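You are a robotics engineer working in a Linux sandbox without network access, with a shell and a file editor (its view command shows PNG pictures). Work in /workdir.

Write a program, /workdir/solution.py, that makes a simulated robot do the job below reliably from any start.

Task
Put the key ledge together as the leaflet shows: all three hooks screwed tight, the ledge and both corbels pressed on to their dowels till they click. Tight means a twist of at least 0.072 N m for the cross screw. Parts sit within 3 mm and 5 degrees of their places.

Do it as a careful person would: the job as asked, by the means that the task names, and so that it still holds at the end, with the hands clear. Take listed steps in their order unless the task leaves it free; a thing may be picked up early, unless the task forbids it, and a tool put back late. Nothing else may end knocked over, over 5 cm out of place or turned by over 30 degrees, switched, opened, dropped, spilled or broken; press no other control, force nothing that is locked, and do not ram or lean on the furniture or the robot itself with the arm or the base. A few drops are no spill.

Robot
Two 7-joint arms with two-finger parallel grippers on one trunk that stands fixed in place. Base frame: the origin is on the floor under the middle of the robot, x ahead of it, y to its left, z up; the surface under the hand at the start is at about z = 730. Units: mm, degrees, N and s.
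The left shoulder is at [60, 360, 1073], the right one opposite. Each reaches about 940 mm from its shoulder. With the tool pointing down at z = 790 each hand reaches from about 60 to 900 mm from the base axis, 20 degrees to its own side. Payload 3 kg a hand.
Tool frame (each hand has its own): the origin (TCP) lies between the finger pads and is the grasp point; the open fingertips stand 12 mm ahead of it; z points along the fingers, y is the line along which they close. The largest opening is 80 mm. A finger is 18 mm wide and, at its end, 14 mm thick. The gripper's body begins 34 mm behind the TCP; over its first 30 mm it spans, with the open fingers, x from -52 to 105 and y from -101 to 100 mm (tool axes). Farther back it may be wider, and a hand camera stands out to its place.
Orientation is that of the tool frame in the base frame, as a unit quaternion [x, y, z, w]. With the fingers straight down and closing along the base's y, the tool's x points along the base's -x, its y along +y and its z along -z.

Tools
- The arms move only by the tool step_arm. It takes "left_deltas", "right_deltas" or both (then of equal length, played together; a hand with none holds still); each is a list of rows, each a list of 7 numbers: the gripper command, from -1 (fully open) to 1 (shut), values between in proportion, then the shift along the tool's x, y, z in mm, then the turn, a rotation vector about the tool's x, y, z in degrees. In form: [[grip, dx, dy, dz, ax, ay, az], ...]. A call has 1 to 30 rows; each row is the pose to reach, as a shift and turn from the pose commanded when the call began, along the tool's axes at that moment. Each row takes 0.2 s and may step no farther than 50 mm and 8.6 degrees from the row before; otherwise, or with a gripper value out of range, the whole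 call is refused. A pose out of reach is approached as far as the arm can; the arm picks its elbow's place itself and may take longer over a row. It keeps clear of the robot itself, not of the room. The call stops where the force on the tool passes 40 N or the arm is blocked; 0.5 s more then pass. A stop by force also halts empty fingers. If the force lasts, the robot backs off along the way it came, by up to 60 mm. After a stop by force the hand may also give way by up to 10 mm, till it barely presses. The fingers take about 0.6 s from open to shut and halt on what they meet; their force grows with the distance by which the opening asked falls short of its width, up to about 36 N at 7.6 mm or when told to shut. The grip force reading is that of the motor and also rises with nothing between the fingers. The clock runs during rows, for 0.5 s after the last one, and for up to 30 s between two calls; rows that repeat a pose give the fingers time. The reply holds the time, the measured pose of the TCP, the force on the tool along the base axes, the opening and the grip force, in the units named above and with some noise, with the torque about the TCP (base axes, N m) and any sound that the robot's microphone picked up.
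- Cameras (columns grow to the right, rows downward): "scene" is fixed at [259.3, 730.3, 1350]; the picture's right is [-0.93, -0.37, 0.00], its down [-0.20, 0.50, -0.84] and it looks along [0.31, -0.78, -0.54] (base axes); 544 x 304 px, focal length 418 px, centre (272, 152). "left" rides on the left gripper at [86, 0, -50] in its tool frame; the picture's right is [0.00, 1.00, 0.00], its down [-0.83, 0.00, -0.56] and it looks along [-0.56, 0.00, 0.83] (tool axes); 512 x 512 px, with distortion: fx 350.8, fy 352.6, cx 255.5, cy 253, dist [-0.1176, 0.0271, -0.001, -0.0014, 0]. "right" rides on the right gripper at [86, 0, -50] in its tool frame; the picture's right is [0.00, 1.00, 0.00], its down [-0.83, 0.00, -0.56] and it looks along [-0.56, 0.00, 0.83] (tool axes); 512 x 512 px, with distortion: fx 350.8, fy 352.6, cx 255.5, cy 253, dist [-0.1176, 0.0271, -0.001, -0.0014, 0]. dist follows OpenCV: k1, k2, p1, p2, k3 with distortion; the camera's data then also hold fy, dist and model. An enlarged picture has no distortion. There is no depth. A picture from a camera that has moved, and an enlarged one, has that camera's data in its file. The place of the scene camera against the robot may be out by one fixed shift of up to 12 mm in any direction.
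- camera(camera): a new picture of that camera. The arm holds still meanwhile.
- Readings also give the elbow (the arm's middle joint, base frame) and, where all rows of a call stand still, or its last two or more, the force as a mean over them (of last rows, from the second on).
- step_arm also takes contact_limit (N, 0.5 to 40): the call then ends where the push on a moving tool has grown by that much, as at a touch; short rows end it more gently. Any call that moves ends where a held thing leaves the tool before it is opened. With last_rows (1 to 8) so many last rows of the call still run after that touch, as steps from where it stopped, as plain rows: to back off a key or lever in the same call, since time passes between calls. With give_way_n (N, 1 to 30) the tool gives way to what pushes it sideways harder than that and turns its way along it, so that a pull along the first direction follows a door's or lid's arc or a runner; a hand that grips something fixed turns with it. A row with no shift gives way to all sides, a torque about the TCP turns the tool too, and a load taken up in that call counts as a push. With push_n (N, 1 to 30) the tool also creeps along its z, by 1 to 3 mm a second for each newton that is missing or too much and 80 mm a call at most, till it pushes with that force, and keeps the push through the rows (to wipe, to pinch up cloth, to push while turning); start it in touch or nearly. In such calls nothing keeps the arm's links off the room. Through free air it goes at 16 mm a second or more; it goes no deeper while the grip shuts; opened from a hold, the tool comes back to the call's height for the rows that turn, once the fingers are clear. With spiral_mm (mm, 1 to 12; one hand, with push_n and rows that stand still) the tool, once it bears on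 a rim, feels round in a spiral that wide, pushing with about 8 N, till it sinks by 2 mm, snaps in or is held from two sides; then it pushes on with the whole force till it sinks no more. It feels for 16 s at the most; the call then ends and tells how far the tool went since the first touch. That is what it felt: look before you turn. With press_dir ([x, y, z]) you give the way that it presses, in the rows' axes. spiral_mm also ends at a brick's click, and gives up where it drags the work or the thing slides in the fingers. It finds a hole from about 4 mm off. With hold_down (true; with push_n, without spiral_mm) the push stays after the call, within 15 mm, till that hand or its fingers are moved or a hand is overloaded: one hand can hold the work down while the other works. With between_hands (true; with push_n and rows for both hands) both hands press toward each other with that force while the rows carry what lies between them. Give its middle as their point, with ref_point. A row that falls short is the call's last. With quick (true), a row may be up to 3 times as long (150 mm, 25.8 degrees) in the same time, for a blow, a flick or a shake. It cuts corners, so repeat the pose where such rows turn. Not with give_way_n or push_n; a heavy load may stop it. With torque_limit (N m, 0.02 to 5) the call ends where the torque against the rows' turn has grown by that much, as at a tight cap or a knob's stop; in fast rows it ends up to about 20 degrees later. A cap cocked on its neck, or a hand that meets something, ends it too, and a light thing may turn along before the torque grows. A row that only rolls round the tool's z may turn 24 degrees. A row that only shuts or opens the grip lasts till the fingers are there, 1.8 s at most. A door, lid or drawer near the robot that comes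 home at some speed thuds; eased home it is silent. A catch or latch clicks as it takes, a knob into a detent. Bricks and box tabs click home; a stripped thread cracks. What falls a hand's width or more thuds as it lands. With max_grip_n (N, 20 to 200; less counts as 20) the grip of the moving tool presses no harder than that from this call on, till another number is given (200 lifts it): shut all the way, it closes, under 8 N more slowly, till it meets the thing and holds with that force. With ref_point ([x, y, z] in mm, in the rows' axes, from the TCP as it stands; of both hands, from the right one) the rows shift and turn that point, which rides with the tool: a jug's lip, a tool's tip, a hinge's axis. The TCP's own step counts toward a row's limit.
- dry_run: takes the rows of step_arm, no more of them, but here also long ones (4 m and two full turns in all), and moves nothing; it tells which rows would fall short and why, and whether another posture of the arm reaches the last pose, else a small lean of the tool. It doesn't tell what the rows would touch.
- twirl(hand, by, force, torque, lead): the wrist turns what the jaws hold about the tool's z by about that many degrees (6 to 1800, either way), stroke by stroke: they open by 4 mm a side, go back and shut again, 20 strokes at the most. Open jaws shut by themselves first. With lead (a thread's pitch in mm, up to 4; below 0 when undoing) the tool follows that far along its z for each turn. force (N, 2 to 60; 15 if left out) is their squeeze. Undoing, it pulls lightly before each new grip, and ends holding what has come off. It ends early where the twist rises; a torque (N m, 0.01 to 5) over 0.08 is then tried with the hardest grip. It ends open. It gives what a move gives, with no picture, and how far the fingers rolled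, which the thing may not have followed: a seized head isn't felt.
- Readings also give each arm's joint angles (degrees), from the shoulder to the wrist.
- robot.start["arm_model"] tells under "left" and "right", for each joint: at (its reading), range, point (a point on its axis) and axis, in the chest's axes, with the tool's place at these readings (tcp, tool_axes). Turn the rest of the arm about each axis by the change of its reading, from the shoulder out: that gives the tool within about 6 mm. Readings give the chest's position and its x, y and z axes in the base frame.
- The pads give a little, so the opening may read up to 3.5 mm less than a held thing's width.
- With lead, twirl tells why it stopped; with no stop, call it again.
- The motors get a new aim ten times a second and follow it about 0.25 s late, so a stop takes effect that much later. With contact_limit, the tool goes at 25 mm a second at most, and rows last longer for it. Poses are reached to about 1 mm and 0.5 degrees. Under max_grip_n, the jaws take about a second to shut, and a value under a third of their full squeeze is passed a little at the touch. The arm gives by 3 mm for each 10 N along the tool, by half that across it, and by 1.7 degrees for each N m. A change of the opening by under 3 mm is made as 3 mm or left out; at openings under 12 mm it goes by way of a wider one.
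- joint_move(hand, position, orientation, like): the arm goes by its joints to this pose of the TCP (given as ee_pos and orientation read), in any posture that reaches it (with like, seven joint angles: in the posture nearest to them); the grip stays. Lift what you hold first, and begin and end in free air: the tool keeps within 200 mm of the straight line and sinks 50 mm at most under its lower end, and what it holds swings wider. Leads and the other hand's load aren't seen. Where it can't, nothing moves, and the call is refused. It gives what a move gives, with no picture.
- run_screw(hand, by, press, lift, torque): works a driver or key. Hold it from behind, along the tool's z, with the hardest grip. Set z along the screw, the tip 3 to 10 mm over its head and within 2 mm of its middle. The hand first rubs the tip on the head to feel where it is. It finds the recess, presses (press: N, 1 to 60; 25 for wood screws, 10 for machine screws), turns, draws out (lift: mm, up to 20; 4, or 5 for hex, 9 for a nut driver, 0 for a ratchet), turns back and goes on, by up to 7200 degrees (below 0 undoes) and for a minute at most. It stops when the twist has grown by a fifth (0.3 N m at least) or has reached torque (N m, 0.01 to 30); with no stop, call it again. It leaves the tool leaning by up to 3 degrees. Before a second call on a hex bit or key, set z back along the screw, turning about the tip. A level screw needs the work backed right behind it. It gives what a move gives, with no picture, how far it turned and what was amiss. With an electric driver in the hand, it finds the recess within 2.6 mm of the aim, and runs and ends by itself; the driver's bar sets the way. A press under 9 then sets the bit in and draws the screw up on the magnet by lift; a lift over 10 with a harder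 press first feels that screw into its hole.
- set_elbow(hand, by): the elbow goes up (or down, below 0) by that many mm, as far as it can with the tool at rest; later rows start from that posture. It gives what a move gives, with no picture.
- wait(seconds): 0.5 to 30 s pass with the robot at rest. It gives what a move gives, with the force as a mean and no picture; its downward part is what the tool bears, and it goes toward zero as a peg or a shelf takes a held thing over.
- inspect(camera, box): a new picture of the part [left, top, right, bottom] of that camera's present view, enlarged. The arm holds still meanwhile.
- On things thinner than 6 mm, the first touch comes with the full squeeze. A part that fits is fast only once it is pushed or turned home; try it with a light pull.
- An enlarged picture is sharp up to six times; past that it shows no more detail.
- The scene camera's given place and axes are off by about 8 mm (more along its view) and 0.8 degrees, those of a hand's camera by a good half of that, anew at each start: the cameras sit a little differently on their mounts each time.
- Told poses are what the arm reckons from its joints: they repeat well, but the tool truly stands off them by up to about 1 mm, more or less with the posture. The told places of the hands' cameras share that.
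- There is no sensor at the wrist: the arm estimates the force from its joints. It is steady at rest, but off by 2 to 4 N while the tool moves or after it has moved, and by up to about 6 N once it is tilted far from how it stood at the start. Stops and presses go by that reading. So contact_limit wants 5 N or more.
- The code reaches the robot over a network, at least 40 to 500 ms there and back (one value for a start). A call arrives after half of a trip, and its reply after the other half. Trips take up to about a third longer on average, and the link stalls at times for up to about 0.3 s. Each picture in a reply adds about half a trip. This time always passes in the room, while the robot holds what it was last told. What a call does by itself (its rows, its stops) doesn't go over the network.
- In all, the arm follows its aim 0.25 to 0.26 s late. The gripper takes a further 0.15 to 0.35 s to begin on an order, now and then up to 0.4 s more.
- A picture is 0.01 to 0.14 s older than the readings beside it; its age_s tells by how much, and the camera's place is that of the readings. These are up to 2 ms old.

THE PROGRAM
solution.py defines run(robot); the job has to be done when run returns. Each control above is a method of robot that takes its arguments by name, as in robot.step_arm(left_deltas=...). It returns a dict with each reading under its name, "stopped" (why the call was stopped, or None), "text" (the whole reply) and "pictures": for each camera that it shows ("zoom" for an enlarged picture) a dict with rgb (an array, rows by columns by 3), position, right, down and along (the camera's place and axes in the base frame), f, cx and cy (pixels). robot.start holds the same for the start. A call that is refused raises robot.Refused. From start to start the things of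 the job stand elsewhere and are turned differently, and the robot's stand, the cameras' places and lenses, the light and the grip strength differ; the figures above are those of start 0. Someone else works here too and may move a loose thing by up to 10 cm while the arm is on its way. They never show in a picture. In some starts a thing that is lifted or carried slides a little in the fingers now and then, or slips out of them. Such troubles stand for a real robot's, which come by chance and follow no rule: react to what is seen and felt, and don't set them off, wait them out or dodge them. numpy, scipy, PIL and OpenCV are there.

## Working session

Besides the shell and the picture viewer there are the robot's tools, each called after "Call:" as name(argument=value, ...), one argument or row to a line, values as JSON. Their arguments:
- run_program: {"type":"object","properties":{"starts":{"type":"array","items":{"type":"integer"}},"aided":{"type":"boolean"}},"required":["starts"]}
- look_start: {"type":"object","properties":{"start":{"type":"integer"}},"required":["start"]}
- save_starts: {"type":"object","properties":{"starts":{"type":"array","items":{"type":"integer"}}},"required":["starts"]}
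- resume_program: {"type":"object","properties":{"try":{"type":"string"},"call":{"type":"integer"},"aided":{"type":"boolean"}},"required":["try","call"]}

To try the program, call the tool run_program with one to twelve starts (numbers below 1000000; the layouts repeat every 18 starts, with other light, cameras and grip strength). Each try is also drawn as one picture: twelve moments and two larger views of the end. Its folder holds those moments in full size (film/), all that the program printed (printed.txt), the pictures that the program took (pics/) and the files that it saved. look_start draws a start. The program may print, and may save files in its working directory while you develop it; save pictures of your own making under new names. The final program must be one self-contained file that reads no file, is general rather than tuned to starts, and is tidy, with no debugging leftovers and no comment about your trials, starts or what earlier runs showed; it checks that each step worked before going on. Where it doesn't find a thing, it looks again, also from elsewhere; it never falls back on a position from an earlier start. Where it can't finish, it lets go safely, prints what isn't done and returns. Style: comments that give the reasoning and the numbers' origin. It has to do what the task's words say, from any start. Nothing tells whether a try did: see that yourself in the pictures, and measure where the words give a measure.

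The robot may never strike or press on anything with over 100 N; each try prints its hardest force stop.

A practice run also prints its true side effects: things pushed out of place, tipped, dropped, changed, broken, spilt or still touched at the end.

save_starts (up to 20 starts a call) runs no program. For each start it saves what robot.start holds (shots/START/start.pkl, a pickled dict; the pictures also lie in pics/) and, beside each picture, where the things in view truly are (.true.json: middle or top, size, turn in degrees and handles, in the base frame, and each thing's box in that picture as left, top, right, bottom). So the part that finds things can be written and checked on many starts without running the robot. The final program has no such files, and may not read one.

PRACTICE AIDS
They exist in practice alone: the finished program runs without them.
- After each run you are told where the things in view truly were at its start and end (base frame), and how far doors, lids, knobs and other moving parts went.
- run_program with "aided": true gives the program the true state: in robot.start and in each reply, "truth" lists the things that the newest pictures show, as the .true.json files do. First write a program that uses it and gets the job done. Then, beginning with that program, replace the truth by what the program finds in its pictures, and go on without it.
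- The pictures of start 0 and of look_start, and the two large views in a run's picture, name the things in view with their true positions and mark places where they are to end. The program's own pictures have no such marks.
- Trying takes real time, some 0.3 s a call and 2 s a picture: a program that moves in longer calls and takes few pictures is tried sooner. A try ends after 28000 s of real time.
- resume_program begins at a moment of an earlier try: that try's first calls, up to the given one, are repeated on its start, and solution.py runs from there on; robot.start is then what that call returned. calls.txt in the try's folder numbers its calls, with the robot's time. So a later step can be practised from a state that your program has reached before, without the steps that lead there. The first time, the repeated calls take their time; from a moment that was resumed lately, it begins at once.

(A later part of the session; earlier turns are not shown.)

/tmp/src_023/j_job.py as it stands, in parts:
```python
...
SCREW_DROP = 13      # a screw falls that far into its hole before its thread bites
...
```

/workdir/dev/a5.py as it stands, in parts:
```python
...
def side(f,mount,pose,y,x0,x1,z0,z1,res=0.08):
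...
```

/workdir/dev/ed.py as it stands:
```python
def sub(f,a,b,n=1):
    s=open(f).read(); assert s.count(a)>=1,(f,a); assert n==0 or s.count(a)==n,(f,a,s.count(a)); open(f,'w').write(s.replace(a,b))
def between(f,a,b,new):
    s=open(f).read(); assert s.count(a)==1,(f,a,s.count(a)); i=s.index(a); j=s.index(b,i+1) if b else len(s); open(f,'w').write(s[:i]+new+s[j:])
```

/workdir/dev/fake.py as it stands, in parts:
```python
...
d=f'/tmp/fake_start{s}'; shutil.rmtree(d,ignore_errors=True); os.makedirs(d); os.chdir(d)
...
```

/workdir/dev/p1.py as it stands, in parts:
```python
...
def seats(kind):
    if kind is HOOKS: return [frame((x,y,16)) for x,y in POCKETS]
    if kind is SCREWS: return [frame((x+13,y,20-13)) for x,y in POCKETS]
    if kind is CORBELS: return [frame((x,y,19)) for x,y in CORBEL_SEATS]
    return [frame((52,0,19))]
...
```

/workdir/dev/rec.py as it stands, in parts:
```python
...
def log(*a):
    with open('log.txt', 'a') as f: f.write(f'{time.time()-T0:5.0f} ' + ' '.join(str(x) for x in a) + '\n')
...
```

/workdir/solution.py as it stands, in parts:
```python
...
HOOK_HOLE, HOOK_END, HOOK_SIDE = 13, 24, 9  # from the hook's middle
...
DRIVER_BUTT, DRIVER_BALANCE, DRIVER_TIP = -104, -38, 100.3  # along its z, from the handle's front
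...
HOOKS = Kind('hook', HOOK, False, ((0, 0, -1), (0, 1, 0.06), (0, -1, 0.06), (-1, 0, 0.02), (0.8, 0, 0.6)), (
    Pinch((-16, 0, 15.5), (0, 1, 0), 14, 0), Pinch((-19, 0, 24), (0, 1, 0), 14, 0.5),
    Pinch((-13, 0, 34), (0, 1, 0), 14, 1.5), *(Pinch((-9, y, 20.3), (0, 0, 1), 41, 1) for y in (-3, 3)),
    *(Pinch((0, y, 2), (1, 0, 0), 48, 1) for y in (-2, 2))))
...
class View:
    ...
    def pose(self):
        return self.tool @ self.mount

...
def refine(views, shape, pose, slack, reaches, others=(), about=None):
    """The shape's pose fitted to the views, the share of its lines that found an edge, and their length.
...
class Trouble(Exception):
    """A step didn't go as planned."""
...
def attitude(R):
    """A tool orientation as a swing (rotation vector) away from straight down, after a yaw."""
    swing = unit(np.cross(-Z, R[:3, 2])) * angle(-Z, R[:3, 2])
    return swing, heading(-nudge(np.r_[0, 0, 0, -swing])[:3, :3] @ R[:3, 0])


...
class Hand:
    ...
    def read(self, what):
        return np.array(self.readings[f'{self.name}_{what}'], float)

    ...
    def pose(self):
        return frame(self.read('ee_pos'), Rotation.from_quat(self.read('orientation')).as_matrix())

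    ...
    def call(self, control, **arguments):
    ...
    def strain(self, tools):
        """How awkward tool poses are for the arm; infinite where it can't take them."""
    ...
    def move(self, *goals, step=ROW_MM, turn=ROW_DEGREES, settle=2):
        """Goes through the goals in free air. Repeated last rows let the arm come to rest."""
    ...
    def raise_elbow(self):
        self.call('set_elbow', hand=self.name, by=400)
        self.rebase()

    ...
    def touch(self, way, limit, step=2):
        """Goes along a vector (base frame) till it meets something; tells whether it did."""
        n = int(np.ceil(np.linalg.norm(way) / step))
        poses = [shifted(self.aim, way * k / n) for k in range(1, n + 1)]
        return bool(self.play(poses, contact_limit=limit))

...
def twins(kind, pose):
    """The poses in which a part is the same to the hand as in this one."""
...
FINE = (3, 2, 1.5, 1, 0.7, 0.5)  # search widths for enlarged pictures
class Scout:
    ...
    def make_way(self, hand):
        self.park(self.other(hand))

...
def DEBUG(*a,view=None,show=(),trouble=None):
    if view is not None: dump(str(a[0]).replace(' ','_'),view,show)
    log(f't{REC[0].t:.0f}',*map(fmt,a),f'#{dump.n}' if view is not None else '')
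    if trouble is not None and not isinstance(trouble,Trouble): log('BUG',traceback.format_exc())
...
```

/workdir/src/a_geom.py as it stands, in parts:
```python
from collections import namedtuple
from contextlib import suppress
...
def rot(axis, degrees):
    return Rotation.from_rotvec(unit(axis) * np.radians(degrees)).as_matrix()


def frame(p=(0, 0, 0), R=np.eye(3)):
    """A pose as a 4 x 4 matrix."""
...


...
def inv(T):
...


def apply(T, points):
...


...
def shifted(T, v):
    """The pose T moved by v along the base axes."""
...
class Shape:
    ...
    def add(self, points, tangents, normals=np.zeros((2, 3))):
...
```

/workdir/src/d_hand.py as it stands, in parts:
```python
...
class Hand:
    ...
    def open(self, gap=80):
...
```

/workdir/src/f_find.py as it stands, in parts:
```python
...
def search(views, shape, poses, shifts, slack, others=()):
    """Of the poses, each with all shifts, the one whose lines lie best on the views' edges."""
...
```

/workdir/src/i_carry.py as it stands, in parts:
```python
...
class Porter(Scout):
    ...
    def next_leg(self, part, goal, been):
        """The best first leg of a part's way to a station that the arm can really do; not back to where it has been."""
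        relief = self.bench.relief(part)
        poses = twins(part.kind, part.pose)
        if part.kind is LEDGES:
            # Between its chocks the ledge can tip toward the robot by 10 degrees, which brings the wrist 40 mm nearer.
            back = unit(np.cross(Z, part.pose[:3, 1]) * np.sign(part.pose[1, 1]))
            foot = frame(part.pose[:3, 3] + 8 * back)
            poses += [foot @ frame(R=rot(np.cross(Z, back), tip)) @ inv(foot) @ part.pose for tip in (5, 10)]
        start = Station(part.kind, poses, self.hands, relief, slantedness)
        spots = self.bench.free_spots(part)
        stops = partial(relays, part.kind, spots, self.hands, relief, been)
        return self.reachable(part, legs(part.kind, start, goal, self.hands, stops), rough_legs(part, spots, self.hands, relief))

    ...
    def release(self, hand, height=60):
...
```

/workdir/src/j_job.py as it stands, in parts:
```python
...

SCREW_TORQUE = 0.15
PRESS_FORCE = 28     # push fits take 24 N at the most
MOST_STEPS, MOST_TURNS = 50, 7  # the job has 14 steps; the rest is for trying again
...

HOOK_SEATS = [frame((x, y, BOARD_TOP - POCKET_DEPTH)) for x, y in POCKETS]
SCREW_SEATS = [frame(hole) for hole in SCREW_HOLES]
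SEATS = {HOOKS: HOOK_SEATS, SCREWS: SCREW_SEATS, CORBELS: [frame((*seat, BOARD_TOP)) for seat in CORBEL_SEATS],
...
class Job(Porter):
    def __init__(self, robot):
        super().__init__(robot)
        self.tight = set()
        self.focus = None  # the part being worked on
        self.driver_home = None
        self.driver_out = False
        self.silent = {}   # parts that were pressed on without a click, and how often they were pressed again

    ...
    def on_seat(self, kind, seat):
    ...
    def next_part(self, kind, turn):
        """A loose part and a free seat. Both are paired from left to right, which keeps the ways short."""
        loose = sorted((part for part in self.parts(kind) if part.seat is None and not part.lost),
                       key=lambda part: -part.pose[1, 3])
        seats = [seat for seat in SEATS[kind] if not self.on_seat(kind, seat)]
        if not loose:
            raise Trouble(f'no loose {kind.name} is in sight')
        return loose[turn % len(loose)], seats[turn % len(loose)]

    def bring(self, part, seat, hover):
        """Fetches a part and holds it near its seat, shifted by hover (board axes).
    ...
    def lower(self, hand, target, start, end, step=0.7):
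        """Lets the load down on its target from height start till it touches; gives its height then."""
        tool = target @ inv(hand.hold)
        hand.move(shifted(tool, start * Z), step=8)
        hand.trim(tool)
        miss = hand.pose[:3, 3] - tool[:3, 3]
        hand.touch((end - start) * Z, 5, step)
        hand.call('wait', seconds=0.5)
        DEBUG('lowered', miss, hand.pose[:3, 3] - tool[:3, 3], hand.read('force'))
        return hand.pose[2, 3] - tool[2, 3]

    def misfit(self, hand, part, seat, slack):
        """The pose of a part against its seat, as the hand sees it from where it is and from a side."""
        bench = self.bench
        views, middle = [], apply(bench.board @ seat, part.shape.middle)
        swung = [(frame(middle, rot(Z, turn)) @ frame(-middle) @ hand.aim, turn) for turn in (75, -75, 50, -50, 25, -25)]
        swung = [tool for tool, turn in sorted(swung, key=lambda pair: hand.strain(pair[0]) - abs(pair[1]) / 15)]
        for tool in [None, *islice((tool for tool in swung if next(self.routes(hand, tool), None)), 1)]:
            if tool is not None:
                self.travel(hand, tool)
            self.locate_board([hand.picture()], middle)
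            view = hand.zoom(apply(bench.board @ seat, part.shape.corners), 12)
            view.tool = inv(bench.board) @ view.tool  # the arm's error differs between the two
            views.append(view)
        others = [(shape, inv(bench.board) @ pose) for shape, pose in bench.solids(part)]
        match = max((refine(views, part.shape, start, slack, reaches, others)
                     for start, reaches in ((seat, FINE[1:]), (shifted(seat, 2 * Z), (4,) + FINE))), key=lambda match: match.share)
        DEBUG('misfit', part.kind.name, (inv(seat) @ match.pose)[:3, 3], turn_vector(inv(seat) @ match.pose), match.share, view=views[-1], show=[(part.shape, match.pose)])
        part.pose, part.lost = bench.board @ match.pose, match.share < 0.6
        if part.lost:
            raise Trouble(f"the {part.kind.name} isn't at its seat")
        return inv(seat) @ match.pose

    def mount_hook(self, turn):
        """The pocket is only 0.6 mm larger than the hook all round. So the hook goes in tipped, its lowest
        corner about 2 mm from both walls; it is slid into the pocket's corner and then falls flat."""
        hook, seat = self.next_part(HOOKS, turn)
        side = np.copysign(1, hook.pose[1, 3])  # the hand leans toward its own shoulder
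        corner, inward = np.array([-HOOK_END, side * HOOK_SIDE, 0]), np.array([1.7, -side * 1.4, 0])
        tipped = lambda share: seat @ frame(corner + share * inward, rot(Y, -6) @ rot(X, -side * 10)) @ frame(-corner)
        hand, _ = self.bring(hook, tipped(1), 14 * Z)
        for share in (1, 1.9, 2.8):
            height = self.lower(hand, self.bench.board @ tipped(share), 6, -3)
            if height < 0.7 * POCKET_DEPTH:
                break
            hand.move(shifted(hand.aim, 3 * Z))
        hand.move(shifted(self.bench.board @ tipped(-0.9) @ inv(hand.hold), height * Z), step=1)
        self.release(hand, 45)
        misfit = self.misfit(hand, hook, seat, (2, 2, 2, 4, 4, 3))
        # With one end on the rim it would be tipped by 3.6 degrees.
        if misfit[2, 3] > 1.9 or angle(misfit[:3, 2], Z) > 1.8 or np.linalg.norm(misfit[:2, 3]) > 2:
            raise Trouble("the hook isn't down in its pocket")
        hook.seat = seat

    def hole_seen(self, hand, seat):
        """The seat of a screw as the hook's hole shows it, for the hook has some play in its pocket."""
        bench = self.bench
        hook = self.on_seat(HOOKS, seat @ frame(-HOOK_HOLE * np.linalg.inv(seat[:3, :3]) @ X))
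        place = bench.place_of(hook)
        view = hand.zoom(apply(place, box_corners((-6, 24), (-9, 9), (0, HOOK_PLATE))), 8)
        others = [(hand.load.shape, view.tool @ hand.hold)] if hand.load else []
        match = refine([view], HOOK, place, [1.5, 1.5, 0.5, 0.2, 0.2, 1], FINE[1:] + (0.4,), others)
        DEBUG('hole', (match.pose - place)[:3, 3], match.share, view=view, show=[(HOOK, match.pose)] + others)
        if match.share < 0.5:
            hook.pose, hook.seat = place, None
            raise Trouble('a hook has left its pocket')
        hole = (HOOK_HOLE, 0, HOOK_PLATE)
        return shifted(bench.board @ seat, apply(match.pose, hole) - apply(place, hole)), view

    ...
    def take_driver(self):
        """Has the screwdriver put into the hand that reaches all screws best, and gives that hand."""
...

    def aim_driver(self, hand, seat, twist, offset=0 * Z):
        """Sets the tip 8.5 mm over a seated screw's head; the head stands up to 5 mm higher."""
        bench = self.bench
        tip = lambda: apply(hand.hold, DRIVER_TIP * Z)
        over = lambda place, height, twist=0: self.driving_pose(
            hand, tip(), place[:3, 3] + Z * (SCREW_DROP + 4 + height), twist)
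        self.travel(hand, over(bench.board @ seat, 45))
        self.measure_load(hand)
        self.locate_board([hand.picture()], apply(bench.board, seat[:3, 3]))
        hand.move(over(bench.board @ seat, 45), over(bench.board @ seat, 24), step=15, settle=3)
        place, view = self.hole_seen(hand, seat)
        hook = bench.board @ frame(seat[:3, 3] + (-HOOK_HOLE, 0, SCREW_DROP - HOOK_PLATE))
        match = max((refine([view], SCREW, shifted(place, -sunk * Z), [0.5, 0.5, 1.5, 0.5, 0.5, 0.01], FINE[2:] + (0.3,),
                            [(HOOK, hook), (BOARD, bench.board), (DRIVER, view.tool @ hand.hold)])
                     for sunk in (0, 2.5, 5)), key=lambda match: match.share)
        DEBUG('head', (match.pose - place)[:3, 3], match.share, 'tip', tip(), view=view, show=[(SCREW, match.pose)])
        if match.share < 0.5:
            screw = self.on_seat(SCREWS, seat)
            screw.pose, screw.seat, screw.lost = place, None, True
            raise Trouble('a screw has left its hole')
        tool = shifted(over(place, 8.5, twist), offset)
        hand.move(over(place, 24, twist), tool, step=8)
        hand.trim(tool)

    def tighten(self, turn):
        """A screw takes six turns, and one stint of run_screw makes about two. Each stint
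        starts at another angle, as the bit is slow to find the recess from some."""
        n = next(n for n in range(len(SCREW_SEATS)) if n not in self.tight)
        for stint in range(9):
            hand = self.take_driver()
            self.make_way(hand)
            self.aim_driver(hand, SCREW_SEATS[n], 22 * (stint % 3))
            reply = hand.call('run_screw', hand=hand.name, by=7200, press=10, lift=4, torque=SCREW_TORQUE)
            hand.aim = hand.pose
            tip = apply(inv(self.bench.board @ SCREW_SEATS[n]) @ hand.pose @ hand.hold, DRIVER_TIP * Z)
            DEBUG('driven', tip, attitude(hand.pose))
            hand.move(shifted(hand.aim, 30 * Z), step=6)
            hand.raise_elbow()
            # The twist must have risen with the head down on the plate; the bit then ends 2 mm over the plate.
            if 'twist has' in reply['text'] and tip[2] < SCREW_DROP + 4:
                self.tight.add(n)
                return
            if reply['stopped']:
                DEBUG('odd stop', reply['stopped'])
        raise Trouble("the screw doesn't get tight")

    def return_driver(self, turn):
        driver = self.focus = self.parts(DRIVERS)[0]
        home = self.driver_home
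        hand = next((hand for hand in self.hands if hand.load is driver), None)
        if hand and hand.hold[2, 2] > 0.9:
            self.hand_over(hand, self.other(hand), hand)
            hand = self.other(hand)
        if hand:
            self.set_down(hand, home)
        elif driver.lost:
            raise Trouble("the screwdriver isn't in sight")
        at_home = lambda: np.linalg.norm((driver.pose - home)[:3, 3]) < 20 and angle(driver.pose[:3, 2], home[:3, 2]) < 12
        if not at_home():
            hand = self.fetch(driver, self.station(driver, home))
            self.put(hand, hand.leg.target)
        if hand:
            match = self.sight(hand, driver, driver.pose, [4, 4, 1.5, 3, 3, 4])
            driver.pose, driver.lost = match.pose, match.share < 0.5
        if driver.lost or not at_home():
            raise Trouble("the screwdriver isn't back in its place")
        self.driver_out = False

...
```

```bash
cd /workdir; cat > /tmp/st2.py <<'E'
import re,glob,numpy as np
rows=[]
for f in sorted(glob.glob('runs/02[4-9]_start*/log.txt')):
    k=0
    for l in open(f):
        if 'DONE' in l or 'TROUBLE' in l: k=0
        m=re.search(r'run_screw t=.*?\] (.*)',l)
        if m:
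            t=re.search(r'turned: (-?[\d.]+)',l)
            if t and 'twist has' not in l: rows.append((int(f.split('/')[1][:3]),k%3,k,float(t[1])))
            elif not t: print('no turned',l[:200])
            k+=1
a=np.array(rows)
for r in np.unique(a[:,0]):
  for k in range(3):
    m=(a[:,1]==k)&(a[:,0]==r)
    if m.sum(): print(r,k,m.sum(),'poor %.2f'%(a[m,3]<200).mean(),'mean %.0f'%a[m,3].mean())
for k in range(9):
    m=a[:,2]==k
    if m.sum(): print(k,m.sum(),'poor %.2f'%(a[m,3]<200).mean(),'mean %.0f'%a[m,3].mean())
E
python3 /tmp/st2.py | head -50; cat dev/rec.py | head -70; grep -n "run_screw" -A12 dev/fake.py | head -40
```

```text
24.0 0 32 poor 0.31 mean 553
24.0 1 27 poor 0.26 mean 606
24.0 2 10 poor 0.70 mean 247
26.0 0 31 poor 0.03 mean 765
26.0 1 30 poor 0.07 mean 802
26.0 2 5 poor 0.20 mean 431
29.0 0 46 poor 0.22 mean 587
29.0 1 40 poor 0.28 mean 563
29.0 2 21 poor 0.52 mean 330
0 91 poor 0.12 mean 676
1 90 poor 0.17 mean 686
2 32 poor 0.47 mean 359
3 15 poor 0.47 mean 455
4 5 poor 0.60 mean 230
5 3 poor 1.00 mean 27
6 3 poor 1.00 mean 27
7 2 poor 1.00 mean 41
8 1 poor 1.00 mean 0


# ---- dev only
import pickle, time, traceback, os
np.set_printoptions(suppress=True, precision=2, linewidth=170)
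LOG = []
REPLAY = None  # (tape file, calls)
LIMIT, CPU_LIMIT = 600, 400  # seconds of real and of processor time for a test
T0 = time.time()
def log(*a):
    with open('log.txt', 'a') as f: f.write(f'{time.time()-T0:5.0f} ' + ' '.join(str(x) for x in a) + '\n')
class TimeUp(BaseException): pass
def time_up(*a): raise TimeUp()
def pack(r):
    return {**r, 'pictures': {k: {**p, 'rgb': cv2.imencode('.png', p['rgb'])[1]} for k, p in (r.get('pictures') or {}).items()}}
def unpack(r):
    return {**r, 'pictures': {k: {**p, 'rgb': p['rgb'] if p['rgb'].ndim == 3 else cv2.imdecode(p['rgb'], 1)} for k, p in (r.get('pictures') or {}).items()}}
def vpack(v):
    d = dict(v.__dict__); d.pop('tones'); d['rgb'] = cv2.imencode('.png', v.rgb)[1]; return d
class Recorder:
    def __init__(s, robot):
        s.robot, s.start, s.Refused, s.tape, s.old = robot, robot.start, robot.Refused, [], []
        if REPLAY:
            s.start, old = pickle.load(open(REPLAY[0], 'rb')); s.old = old[:REPLAY[1]]
        s.truth = s.start.get('truth'); s.t = 0
    def __getattr__(s, name):
        def f(**kw):
            n = len(s.tape)
            if n < len(s.old) and s.old[n][0] != name:
                if name in ('step_arm', 'dry_run'):
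                    log('replay: extra', name, n); return dict([r for m, k, r in s.tape if m == name and not isinstance(r, str)][-1])
                while n < len(s.old) and s.old[n][0] in ('step_arm', 'dry_run'): log('replay: skipped', n + 1); s.tape.append(s.old[n]); n += 1
            if n < len(s.old):
                if s.old[n][0] != name: raise RuntimeError(f'replay differs at {n+1}: {s.old[n][0]} vs {name}')
                r = s.old[n][2]
                if isinstance(r, str): s.tape.append(s.old[n]); raise s.Refused(r)
                if n + 1 == len(s.old): log('---- live from here')
            else:
                try: r = getattr(s.robot, name)(**kw)
                except s.robot.Refused as e:
                    s.tape.append((name, kw, str(e))); log('REFUSED', name, e); raise
            s.tape.append((name, kw, r if n < len(s.old) else pack(r)))
            if r.get('truth'): s.truth = r['truth']
            s.t = r.get('time') or s.t
            extra = [l for l in r['text'].split('\n') if not l.startswith(('time:', 'left_', 'right_', 'chest ', 'truth', 'taken')) and 'joints allow' not in l and 'every row is in reach' not in l and 'cy of its own' not in l]
            extra = [l for l in extra if l]
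            if extra and name not in ('camera', 'inspect'): log(f'  [{len(s.tape)} {name} t={r.get("time")}]', ' | '.join(extra)[:500].replace("; the commanded pose now lies on the row's line, as far along as the tool got", ''))
            return unpack(r)
        return f
def dump(name, view, items, others=()):
    im = np.ascontiguousarray(view.rgb[:, :, ::-1]).copy()
    for shape, pose in items:
        p, t = view.visible(shape, pose, view.fingers + list(others))
        if len(p):
            for u in view.project(apply(pose, p)):
                cv2.circle(im, (int(round(u[0] * 16)), int(round(u[1] * 16))), 12, (0, 255, 0), -1, cv2.LINE_AA, 4)
    dump.n = getattr(dump, 'n', 0) + 1
    cv2.imwrite(f'd{dump.n:03d}_{name}.jpg', im)
def recorded(main):
    def run(robot):
        import signal, threading
        guard = threading.Timer(LIMIT + 200, os._exit, [3]); guard.daemon = True; guard.start()
        try:
            signal.signal(signal.SIGALRM, time_up); signal.signal(signal.SIGPROF, time_up)
            signal.setitimer(signal.ITIMER_REAL, LIMIT); signal.setitimer(signal.ITIMER_PROF, CPU_LIMIT)
        except ValueError: log('no signals')
        rec = Recorder(robot)
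        try: main(rec)
        except (Exception, TimeUp): log(traceback.format_exc()); print(traceback.format_exc()[-200:])
        signal.setitimer(signal.ITIMER_REAL, 0); signal.setitimer(signal.ITIMER_PROF, 0); guard.cancel()
82:    def run_screw(f,hand,**kw):
83-        f.t+=60; tip=apply(f.h[hand].thing[1],DRIVER_TIP*Z); th=min(f.things,key=lambda t:np.linalg.norm(t[1][:3,3]-tip)+100*(t[0] is not SCREWS)); log('   FAKE tip',tip-th[1][:3,3])
84-        low=738+20-18; th[1][2,3]=max(low,th[1][2,3]-3); h=f.h[hand]; h.T=shifted(h.T,Z*(th[1][2,3]+19-tip[2])); h.thing[1]=h.T@h.rel
85-        return f.reply(FAKE_TIGHT if th[1][2,3]==low else None,text='turned: 800\n')
86-    def camera(f,camera,box=None):
87-        h=f.h[camera]; C=h.T@h.mount; p={**f.start['pictures'][camera],'position':C[:3,3],'right':C[:3,0],'down':C[:3,1],'along':C[:3,2]}; f.t+=.3
88-        if box:
89-            k=512/(box[2]-box[0]); p.update(f=p['f']*k,fy=p['fy']*k,cx=(p['cx']-box[0])*k,cy=(p['cy']-box[1])*k,dist=np.zeros(5))
90-        im=p['rgb']=np.full((512,512,3),(200,170,120),np.uint8); v=View(p,h.T,h.mount,h.g)
91-        m=np.mgrid[0:512,0:512][::-1].reshape(2,-1).T[::1]; m=np.stack(np.meshgrid(np.arange(0,512,4),np.arange(0,512,4)),-1).reshape(-1,2)
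92-        q=apply(inv(f.B),v.on_level(m,738)); blue=((q[:,0]>-157)&(q[:,0]<147)&(abs(q[:,1])<337)).reshape(128,128)
93-        w=cv2.GaussianBlur(cv2.resize(blue.astype(np.float32),(512,512)),(0,0),14 if box else 3)[...,None]; im[:]=im*(1-w)+w*np.array((110,130,190))
94-        items=f.fixed+[(k.shape,p_) for k,p_ in f.things]
```

```bash
cd /workdir; rm -rf /tmp/src_0300; cp -r src /tmp/src_0300; cat dev/ed.py; cat > /tmp/e1.py <<'E'
exec(open('dev/ed.py').read())
J='src/j_job.py'
sub(J,'''        """A loose part and a free seat. Both are paired from left to right, which keeps the ways short."""
''','''        """A loose part and a free seat. Both are paired from left to right, which keeps
        the ways short; but a part that lies askew on a seat has to be dealt with first."""
''')
sub(J,'''        return loose[turn % len(loose)], seats[turn % len(loose)]
''','''        askew = [(part, seat) for part, seat in product(loose, seats) if np.linalg.norm(
            apply(part.pose - self.bench.board @ seat, kind.shape.middle)[:2]) < 0.9 * kind.shape.size]
        pairs = askew or list(zip(loose, seats))
        return pairs[turn % len(pairs)]
''')
sub(J,'''    def misfit(self, hand, part, seat, slack):
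        """The pose of a part against its seat, as the hand sees it from where it is and from a side."""
''','''    def misfit(self, hand, part, seat, slack, *feared):
        """The pose of a part against its seat, as the hand sees it from where it is and from a side.
        The fit starts from the seat, from just over it, and from the poses in which the part may be stuck."""
''')
sub(J,'''        swung = [(frame(middle, rot(Z, turn)) @ frame(-middle) @ hand.aim, turn) for turn in (75, -75, 50, -50, 25, -25)]
        swung = [tool for tool, turn in sorted(swung, key=lambda pair: hand.strain(pair[0]) - abs(pair[1]) / 15)]
''','''        swung = {turn: frame(middle, rot(Z, turn)) @ frame(-middle) @ hand.aim for turn in (75, -75, 50, -50, 25, -25)}
        swung = [swung[turn] for turn in sorted(swung, key=lambda turn: hand.strain(swung[turn]) - abs(turn) / 15)]
''')
sub(J,'''        match = max((refine(views, part.shape, start, slack, reaches, others)
                     for start, reaches in ((seat, FINE[1:]), (shifted(seat, 2 * Z), (4,) + FINE))), key=lambda match: match.share)
''','''        starts = [(seat, FINE[1:])] + [(pose, (4,) + FINE) for pose in (shifted(seat, 2 * Z), *feared)]
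        match = max((refine(views, part.shape, start, slack, reaches, others) for start, reaches in starts),
                    key=lambda match: match.share)
''')
sub(J,'''        tipped = lambda share: seat @ frame(corner + share * inward, rot(Y, -6) @ rot(X, -side * 10)) @ frame(-corner)
        hand, _ = self.bring(hook, tipped(1), 14 * Z)
''','''
        def tipped(share, pitch=-6):
            return seat @ frame(corner + share * inward, rot(Y, pitch) @ rot(X, -side * 10)) @ frame(-corner)

        hand, _ = self.bring(hook, tipped(1), 14 * Z)
''')
sub(J,'''        hand.move(shifted(self.bench.board @ tipped(-0.9) @ inv(hand.hold), height * Z), step=1)
        self.release(hand, 45)
        misfit = self.misfit(hand, hook, seat, (2, 2, 2, 4, 4, 3))
''','''        # The slide aims 2 mm beyond the walls, as the joints stick and the arm and the pads give.
        hand.move(shifted(self.bench.board @ tipped(-1.5) @ inv(hand.hold), (height + 0.2) * Z), step=1)
        self.release(hand, 45)
        misfit = self.misfit(hand, hook, seat, (2, 2, 2, 4, 4, 3), tipped(1, pitch=0))
''')
sub(J,'''        hook = self.on_seat(HOOKS, seat @ frame(-HOOK_HOLE * np.linalg.inv(seat[:3, :3]) @ X))
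''','''        hook = self.on_seat(HOOKS, shifted(seat, -HOOK_HOLE * X))
''')
sub(J,'''        miss = hand.pose[:3, 3] - tool[:3, 3]
        hand.touch((end''','''        hand.touch((end''')
sub(J,"DEBUG('lowered', miss, ","DEBUG('lowered', ")
sub(J,'''    def aim_driver(self, hand, seat, twist, offset=0 * Z):''','''    def aim_driver(self, hand, seat, twist, offset):''')
between(J,'''    def tighten(self, turn):''','''    def return_driver(''','''    def tighten(self, turn):
        """A screw takes six turns, and one stint of run_screw makes about two.
        Where the bit is slow to find the recess, the next stint has another aim."""
        n = next(n for n in range(len(SCREW_SEATS)) if n not in self.tight)
        for _ in range(9):
            hand = self.take_driver()
            self.make_way(hand)
            self.aim_driver(hand, SCREW_SEATS[n], *DRIVER_AIMS[self.poor_stints % len(DRIVER_AIMS)])
            reply = hand.call('run_screw', hand=hand.name, by=7200, press=10, lift=4, torque=SCREW_TORQUE)
            hand.aim = hand.pose
            tip = apply(inv(self.bench.board @ SCREW_SEATS[n]) @ hand.pose @ hand.hold, DRIVER_TIP * Z)
            DEBUG('driven', tip, attitude(hand.pose), self.poor_stints)
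            hand.move(shifted(hand.aim, 30 * Z), step=6)
            hand.raise_elbow()
            # The twist must have risen with the head down on the plate; the bit then ends 2 mm over the plate.
            if 'twist has' in reply['text'] and tip[2] < SCREW_DROP + 4:
                self.tight.add(n)
                return
            turned = re.search(r'turned: (\\d+)', reply['text'])
            self.poor_stints += not turned or int(turned[1]) < 180
        raise Trouble("the screw doesn't get tight")

''')
sub(J,'''        self.tight = set()
''','''        self.tight = set()
        self.poor_stints = 0
''')
sub(J,'''SCREW_TORQUE = 0.15
''','''SCREW_TORQUE = 0.15  # N m, twice what the task calls tight
''')
sub(J,'''
HOOK_SEATS = [''','''# Turns of the hand about the screw, and shifts of the tip. They stay small: the errors in where the
# camera sees the tip and the head cancel only while the hand stands as it did for the pictures.
DRIVER_AIMS = [(0, 0 * X), (-12, 0 * X), (12, 0 * X)] + [(0, 1.2 * rot(Z, way) @ X) for way in (0, 180, 90, 270)]

HOOK_SEATS = [''')
I='src/i_carry.py'
sub(I,'''        relief = self.bench.relief(part)
        poses = twins(part.kind, part.pose)
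''','''        if np.isinf(goal.costs).all():
            raise Trouble(f'there is no room for the hand where the {part.kind.name} is to go')
        relief = self.bench.relief(part)
        poses = twins(part.kind, part.pose)
''')
sub('src/a_geom.py','from collections import namedtuple','import re\nfrom collections import namedtuple')
E
python3 /tmp/e1.py; cat > dev/clean.py <<'E'
import glob,ast,re,sys,builtins
src=''.join(open(f).read() for f in sorted(glob.glob('/workdir/src/[a-z]_*.py')))
out=''.join(l for l in src.splitlines(True) if not l.strip().startswith('DEBUG('))
assert 'DEBUG' not in out
tree=ast.parse(out)
open(sys.argv[1] if len(sys.argv)>1 else '/workdir/solution.py','w').write(out)
words=re.findall(r'\w+',out)
from collections import Counter
c=Counter(words)
defs=set()
for n in ast.walk(tree):
    if isinstance(n,(ast.FunctionDef,ast.ClassDef)): defs.add(n.name)
    if isinstance(n,ast.Name) and isinstance(n.ctx,ast.Store): defs.add(n.id)
    if isinstance(n,ast.Attribute) and isinstance(n.ctx,ast.Store): defs.add(n.attr)
    if isinstance(n,ast.alias): defs.add(n.asname or n.name)
print('used once:',[d for d in defs if c[d]==1])
for f in ast.walk(tree):
    if isinstance(f,ast.FunctionDef):
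        st={n.id for n in ast.walk(f) if isinstance(n,ast.Name) and isinstance(n.ctx,ast.Store)}|{a.arg for a in f.args.args}
        ld={n.id for n in ast.walk(f) if isinstance(n,ast.Name) and isinstance(n.ctx,ast.Load)}
        if st-ld-{'_','self'}: print('unused in',f.name,st-ld-{'_','self'})
args={a.arg for n in ast.walk(tree) if isinstance(n,ast.arguments) for a in n.args+n.kwonlyargs+[x for x in (n.vararg,n.kwarg) if x]}
exc={n.name for n in ast.walk(tree) if isinstance(n,ast.ExceptHandler)}
print('undefined:',{n.id for n in ast.walk(tree) if isinstance(n,ast.Name) and isinstance(n.ctx,ast.Load)}-defs-args-exc-set(dir(builtins)))
print(len(out.splitlines()),'lines;',sum(len(l)>120 for l in out.splitlines()),'long')
E
python3 dev/clean.py /tmp/clean.py; for f in src/*.py; do awk -v f=$f 'length>120 && $0 !~ /^ *DEBUG/ {print f":"NR": "$0}' $f; done
```

```text
def sub(f,a,b,n=1):
    s=open(f).read(); assert s.count(a)>=1,(f,a); assert n==0 or s.count(a)==n,(f,a,s.count(a)); open(f,'w').write(s.replace(a,b))
def between(f,a,b,new):
    s=open(f).read(); assert s.count(a)==1,(f,a,s.count(a)); i=s.index(a); j=s.index(b,i+1) if b else len(s); open(f,'w').write(s[:i]+new+s[j:])
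used once: []
unused in press_home {'turn'}
unused in take_driver {'giver'}
unused in tighten {'turn'}
unused in return_driver {'turn'}
undefined: set()
2467 lines; 34 long
src/d_hand.py:57:         self.tool = frame(np.add(model['tcp'], chest), Rotation.from_matrix(np.transpose(model['tool_axes'])).as_matrix())
src/d_hand.py:183:         return middle, stretch, twist, np.degrees(np.arccos(-elbow[..., 2])), wrap(self.side * heading(elbow) - ROLL_MIDDLE)
src/f_find.py:101:     """Per pixel: for the ledge where it has the back board's tint, against it where it hasn't; neither on the solids."""
src/f_find.py:151:         rates = np.reshape([sum((m.rate(end, pose, shifts, m.view.fingers + solids) for m in maps[side]), -1e-3 * np.abs(shifts).sum(axis=1))
src/f_find.py:156:         rated.append((rates[:, n].max(axis=1).sum(), frame(middle + along[n] + (left + right) / 2, turn) @ shifted(pose, -middle)))
src/f_find.py:166:     poses = ledge_by_ends(views, [rolled(pose, roll + flip) for pose in poses[:3] for roll in (-6, 0, 6) for flip in (0, 180)], 1.5, 8, solids)
src/f_find.py:167:     return max((refine(views, LEDGE_BOTH_ENDS, pose, [3, 3, 3, 1, 6, 1], (2.5, 2, 1.5, 1, 1), solids, pose @ frame(LEDGE.middle))
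src/f_find.py:177:         reds.append((cv2.GaussianBlur(np.log((red + 10) / (green + 10)), (0, 0), 6), 1 - covered(view, view.fingers + solids[2:])))
src/f_find.py:198:     poses = [frame((first + second) / 2, swing(Z, way)) @ frame(-(butt + collar) / 2 * Z) for way in (second - first, first - second)]
src/f_find.py:201:     return max((refine(views, DRIVER, pose, [3, 3, 3, 4, 4, 4], (4, 3, 2, 1.5, 1, 1), solids) for pose in poses), key=worth)
src/g_plan.py:112:     """First legs of the ways from start to goal, the best first. The relays are worked out only if no direct way is easy."""
src/g_plan.py:150:             offers.append((cost + hand.strain(tool) + ends.min(), Leg(hand, grasp, width, part.pose, targets[ends.argmin()], False, SNUG)))
src/g_plan.py:160:     """Tool poses (in the ledge's frame) with that lean in which shut fingers lie flat on its end, each with its cost and the
src/g_plan.py:161:     middle of what it presses on. Only a finger's last 18 mm are flat on the back. It presses best just above the middle."""
src/g_plan.py:162:     flat, slope, palm = (np.mgrid[-x:x:7j, 0:1, a:b:7j].reshape(3, -1).T for x, a, b in ((8, -6, 11), (10.5, -34, -9), (24, -44, -31)))
src/g_plan.py:169:                 offers.append((np.linalg.norm(pressed.mean(axis=0) - 46 * Z) / 6 - 6 * len(pressed) / len(flat), grasp, pressed.mean(axis=0)))
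src/g_plan.py:179:     """Ways in which both hands can press on the ledge's ends and bring it to one of the targets, the best first. Each is a
src/g_plan.py:180:     target and three tool poses midway along the ledge: at the outset, where its lowest edge lands, and where it has tipped
src/g_plan.py:181:     over that edge. That tipping, in which it turns between the fingers, makes up for what the wrists can't do of the roll."""
src/g_plan.py:183:         return sum(hand.strain(tools) + crowding(tools, 0, relief, 0) for hand, tools in zip(hands, end_tools(np.array(middles)))) / 3
src/h_work.py:74:         """On the hand's own side, out of the other's way and clear of the wall; a little nearer if the arm can't get there."""
src/h_work.py:163:         bench.leaflet = refine(wide, LEAFLET, leaflet, [4, 4, 0.5, 0.1, 0.1, 1], [6, 4, 3, 2], [(LEDGE, ledge.pose)]).pose
src/h_work.py:164:         bench.parts = [Part(kind, match.pose, match.share < 0.5) for kind, match in ((LEDGES, ledge), (DRIVERS, driver))]
src/h_work.py:229:                      for yaw, lean in ((-65, -5), (0, -15), (65, -5)) if self.go_and_look(hand, point, 290, yaw, lean)], middle)
src/h_work.py:238:         """Fits the back board anew, best about the point near: it lies loose, and the arm's error differs from place to place."""
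src/i_carry.py:44:         return self.reachable(part, legs(part.kind, start, goal, self.hands, stops), rough_legs(part, spots, self.hands, relief))
src/i_carry.py:56:                 if leg.hand.can_reach(shifted(source, 70 * Z), source, shifted(source, 70 * Z), shifted(target, 70 * Z), target):
src/i_carry.py:128:         fitted = lambda start: refine([view], part.shape, start, [2, 0.3, 2, 0.5, 3, 0.5], FINE + (0.4,), about=view.tool)
src/i_carry.py:132:             poses = [view.tool @ frame(R=rot(Y, turn)) @ hand.hold for turn in np.arange(-7, 8) * min(5, 350 / part.shape.size)]
src/j_job.py:242:         """Passes the screwdriver between a hand that holds it by the side and the worker, which holds it from behind."""
src/j_job.py:324:         match = max((refine([view], SCREW, shifted(place, -sunk * Z), [0.5, 0.5, 1.5, 0.5, 0.5, 0.01], FINE[2:] + (0.3,),
src/j_job.py:369:         at_home = lambda: np.linalg.norm((driver.pose - home)[:3, 3]) < 20 and angle(driver.pose[:3, 2], home[:3, 2]) < 12
src/j_job.py:396:             steps.insert(int(bool(steps) and steps[0][1] == self.tighten), ('put the screwdriver back', self.return_driver))
src/j_job.py:420:             if (part.lost or part is self.focus) and part.pose is not None and all(hand.load is not part for hand in self.hands):
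```

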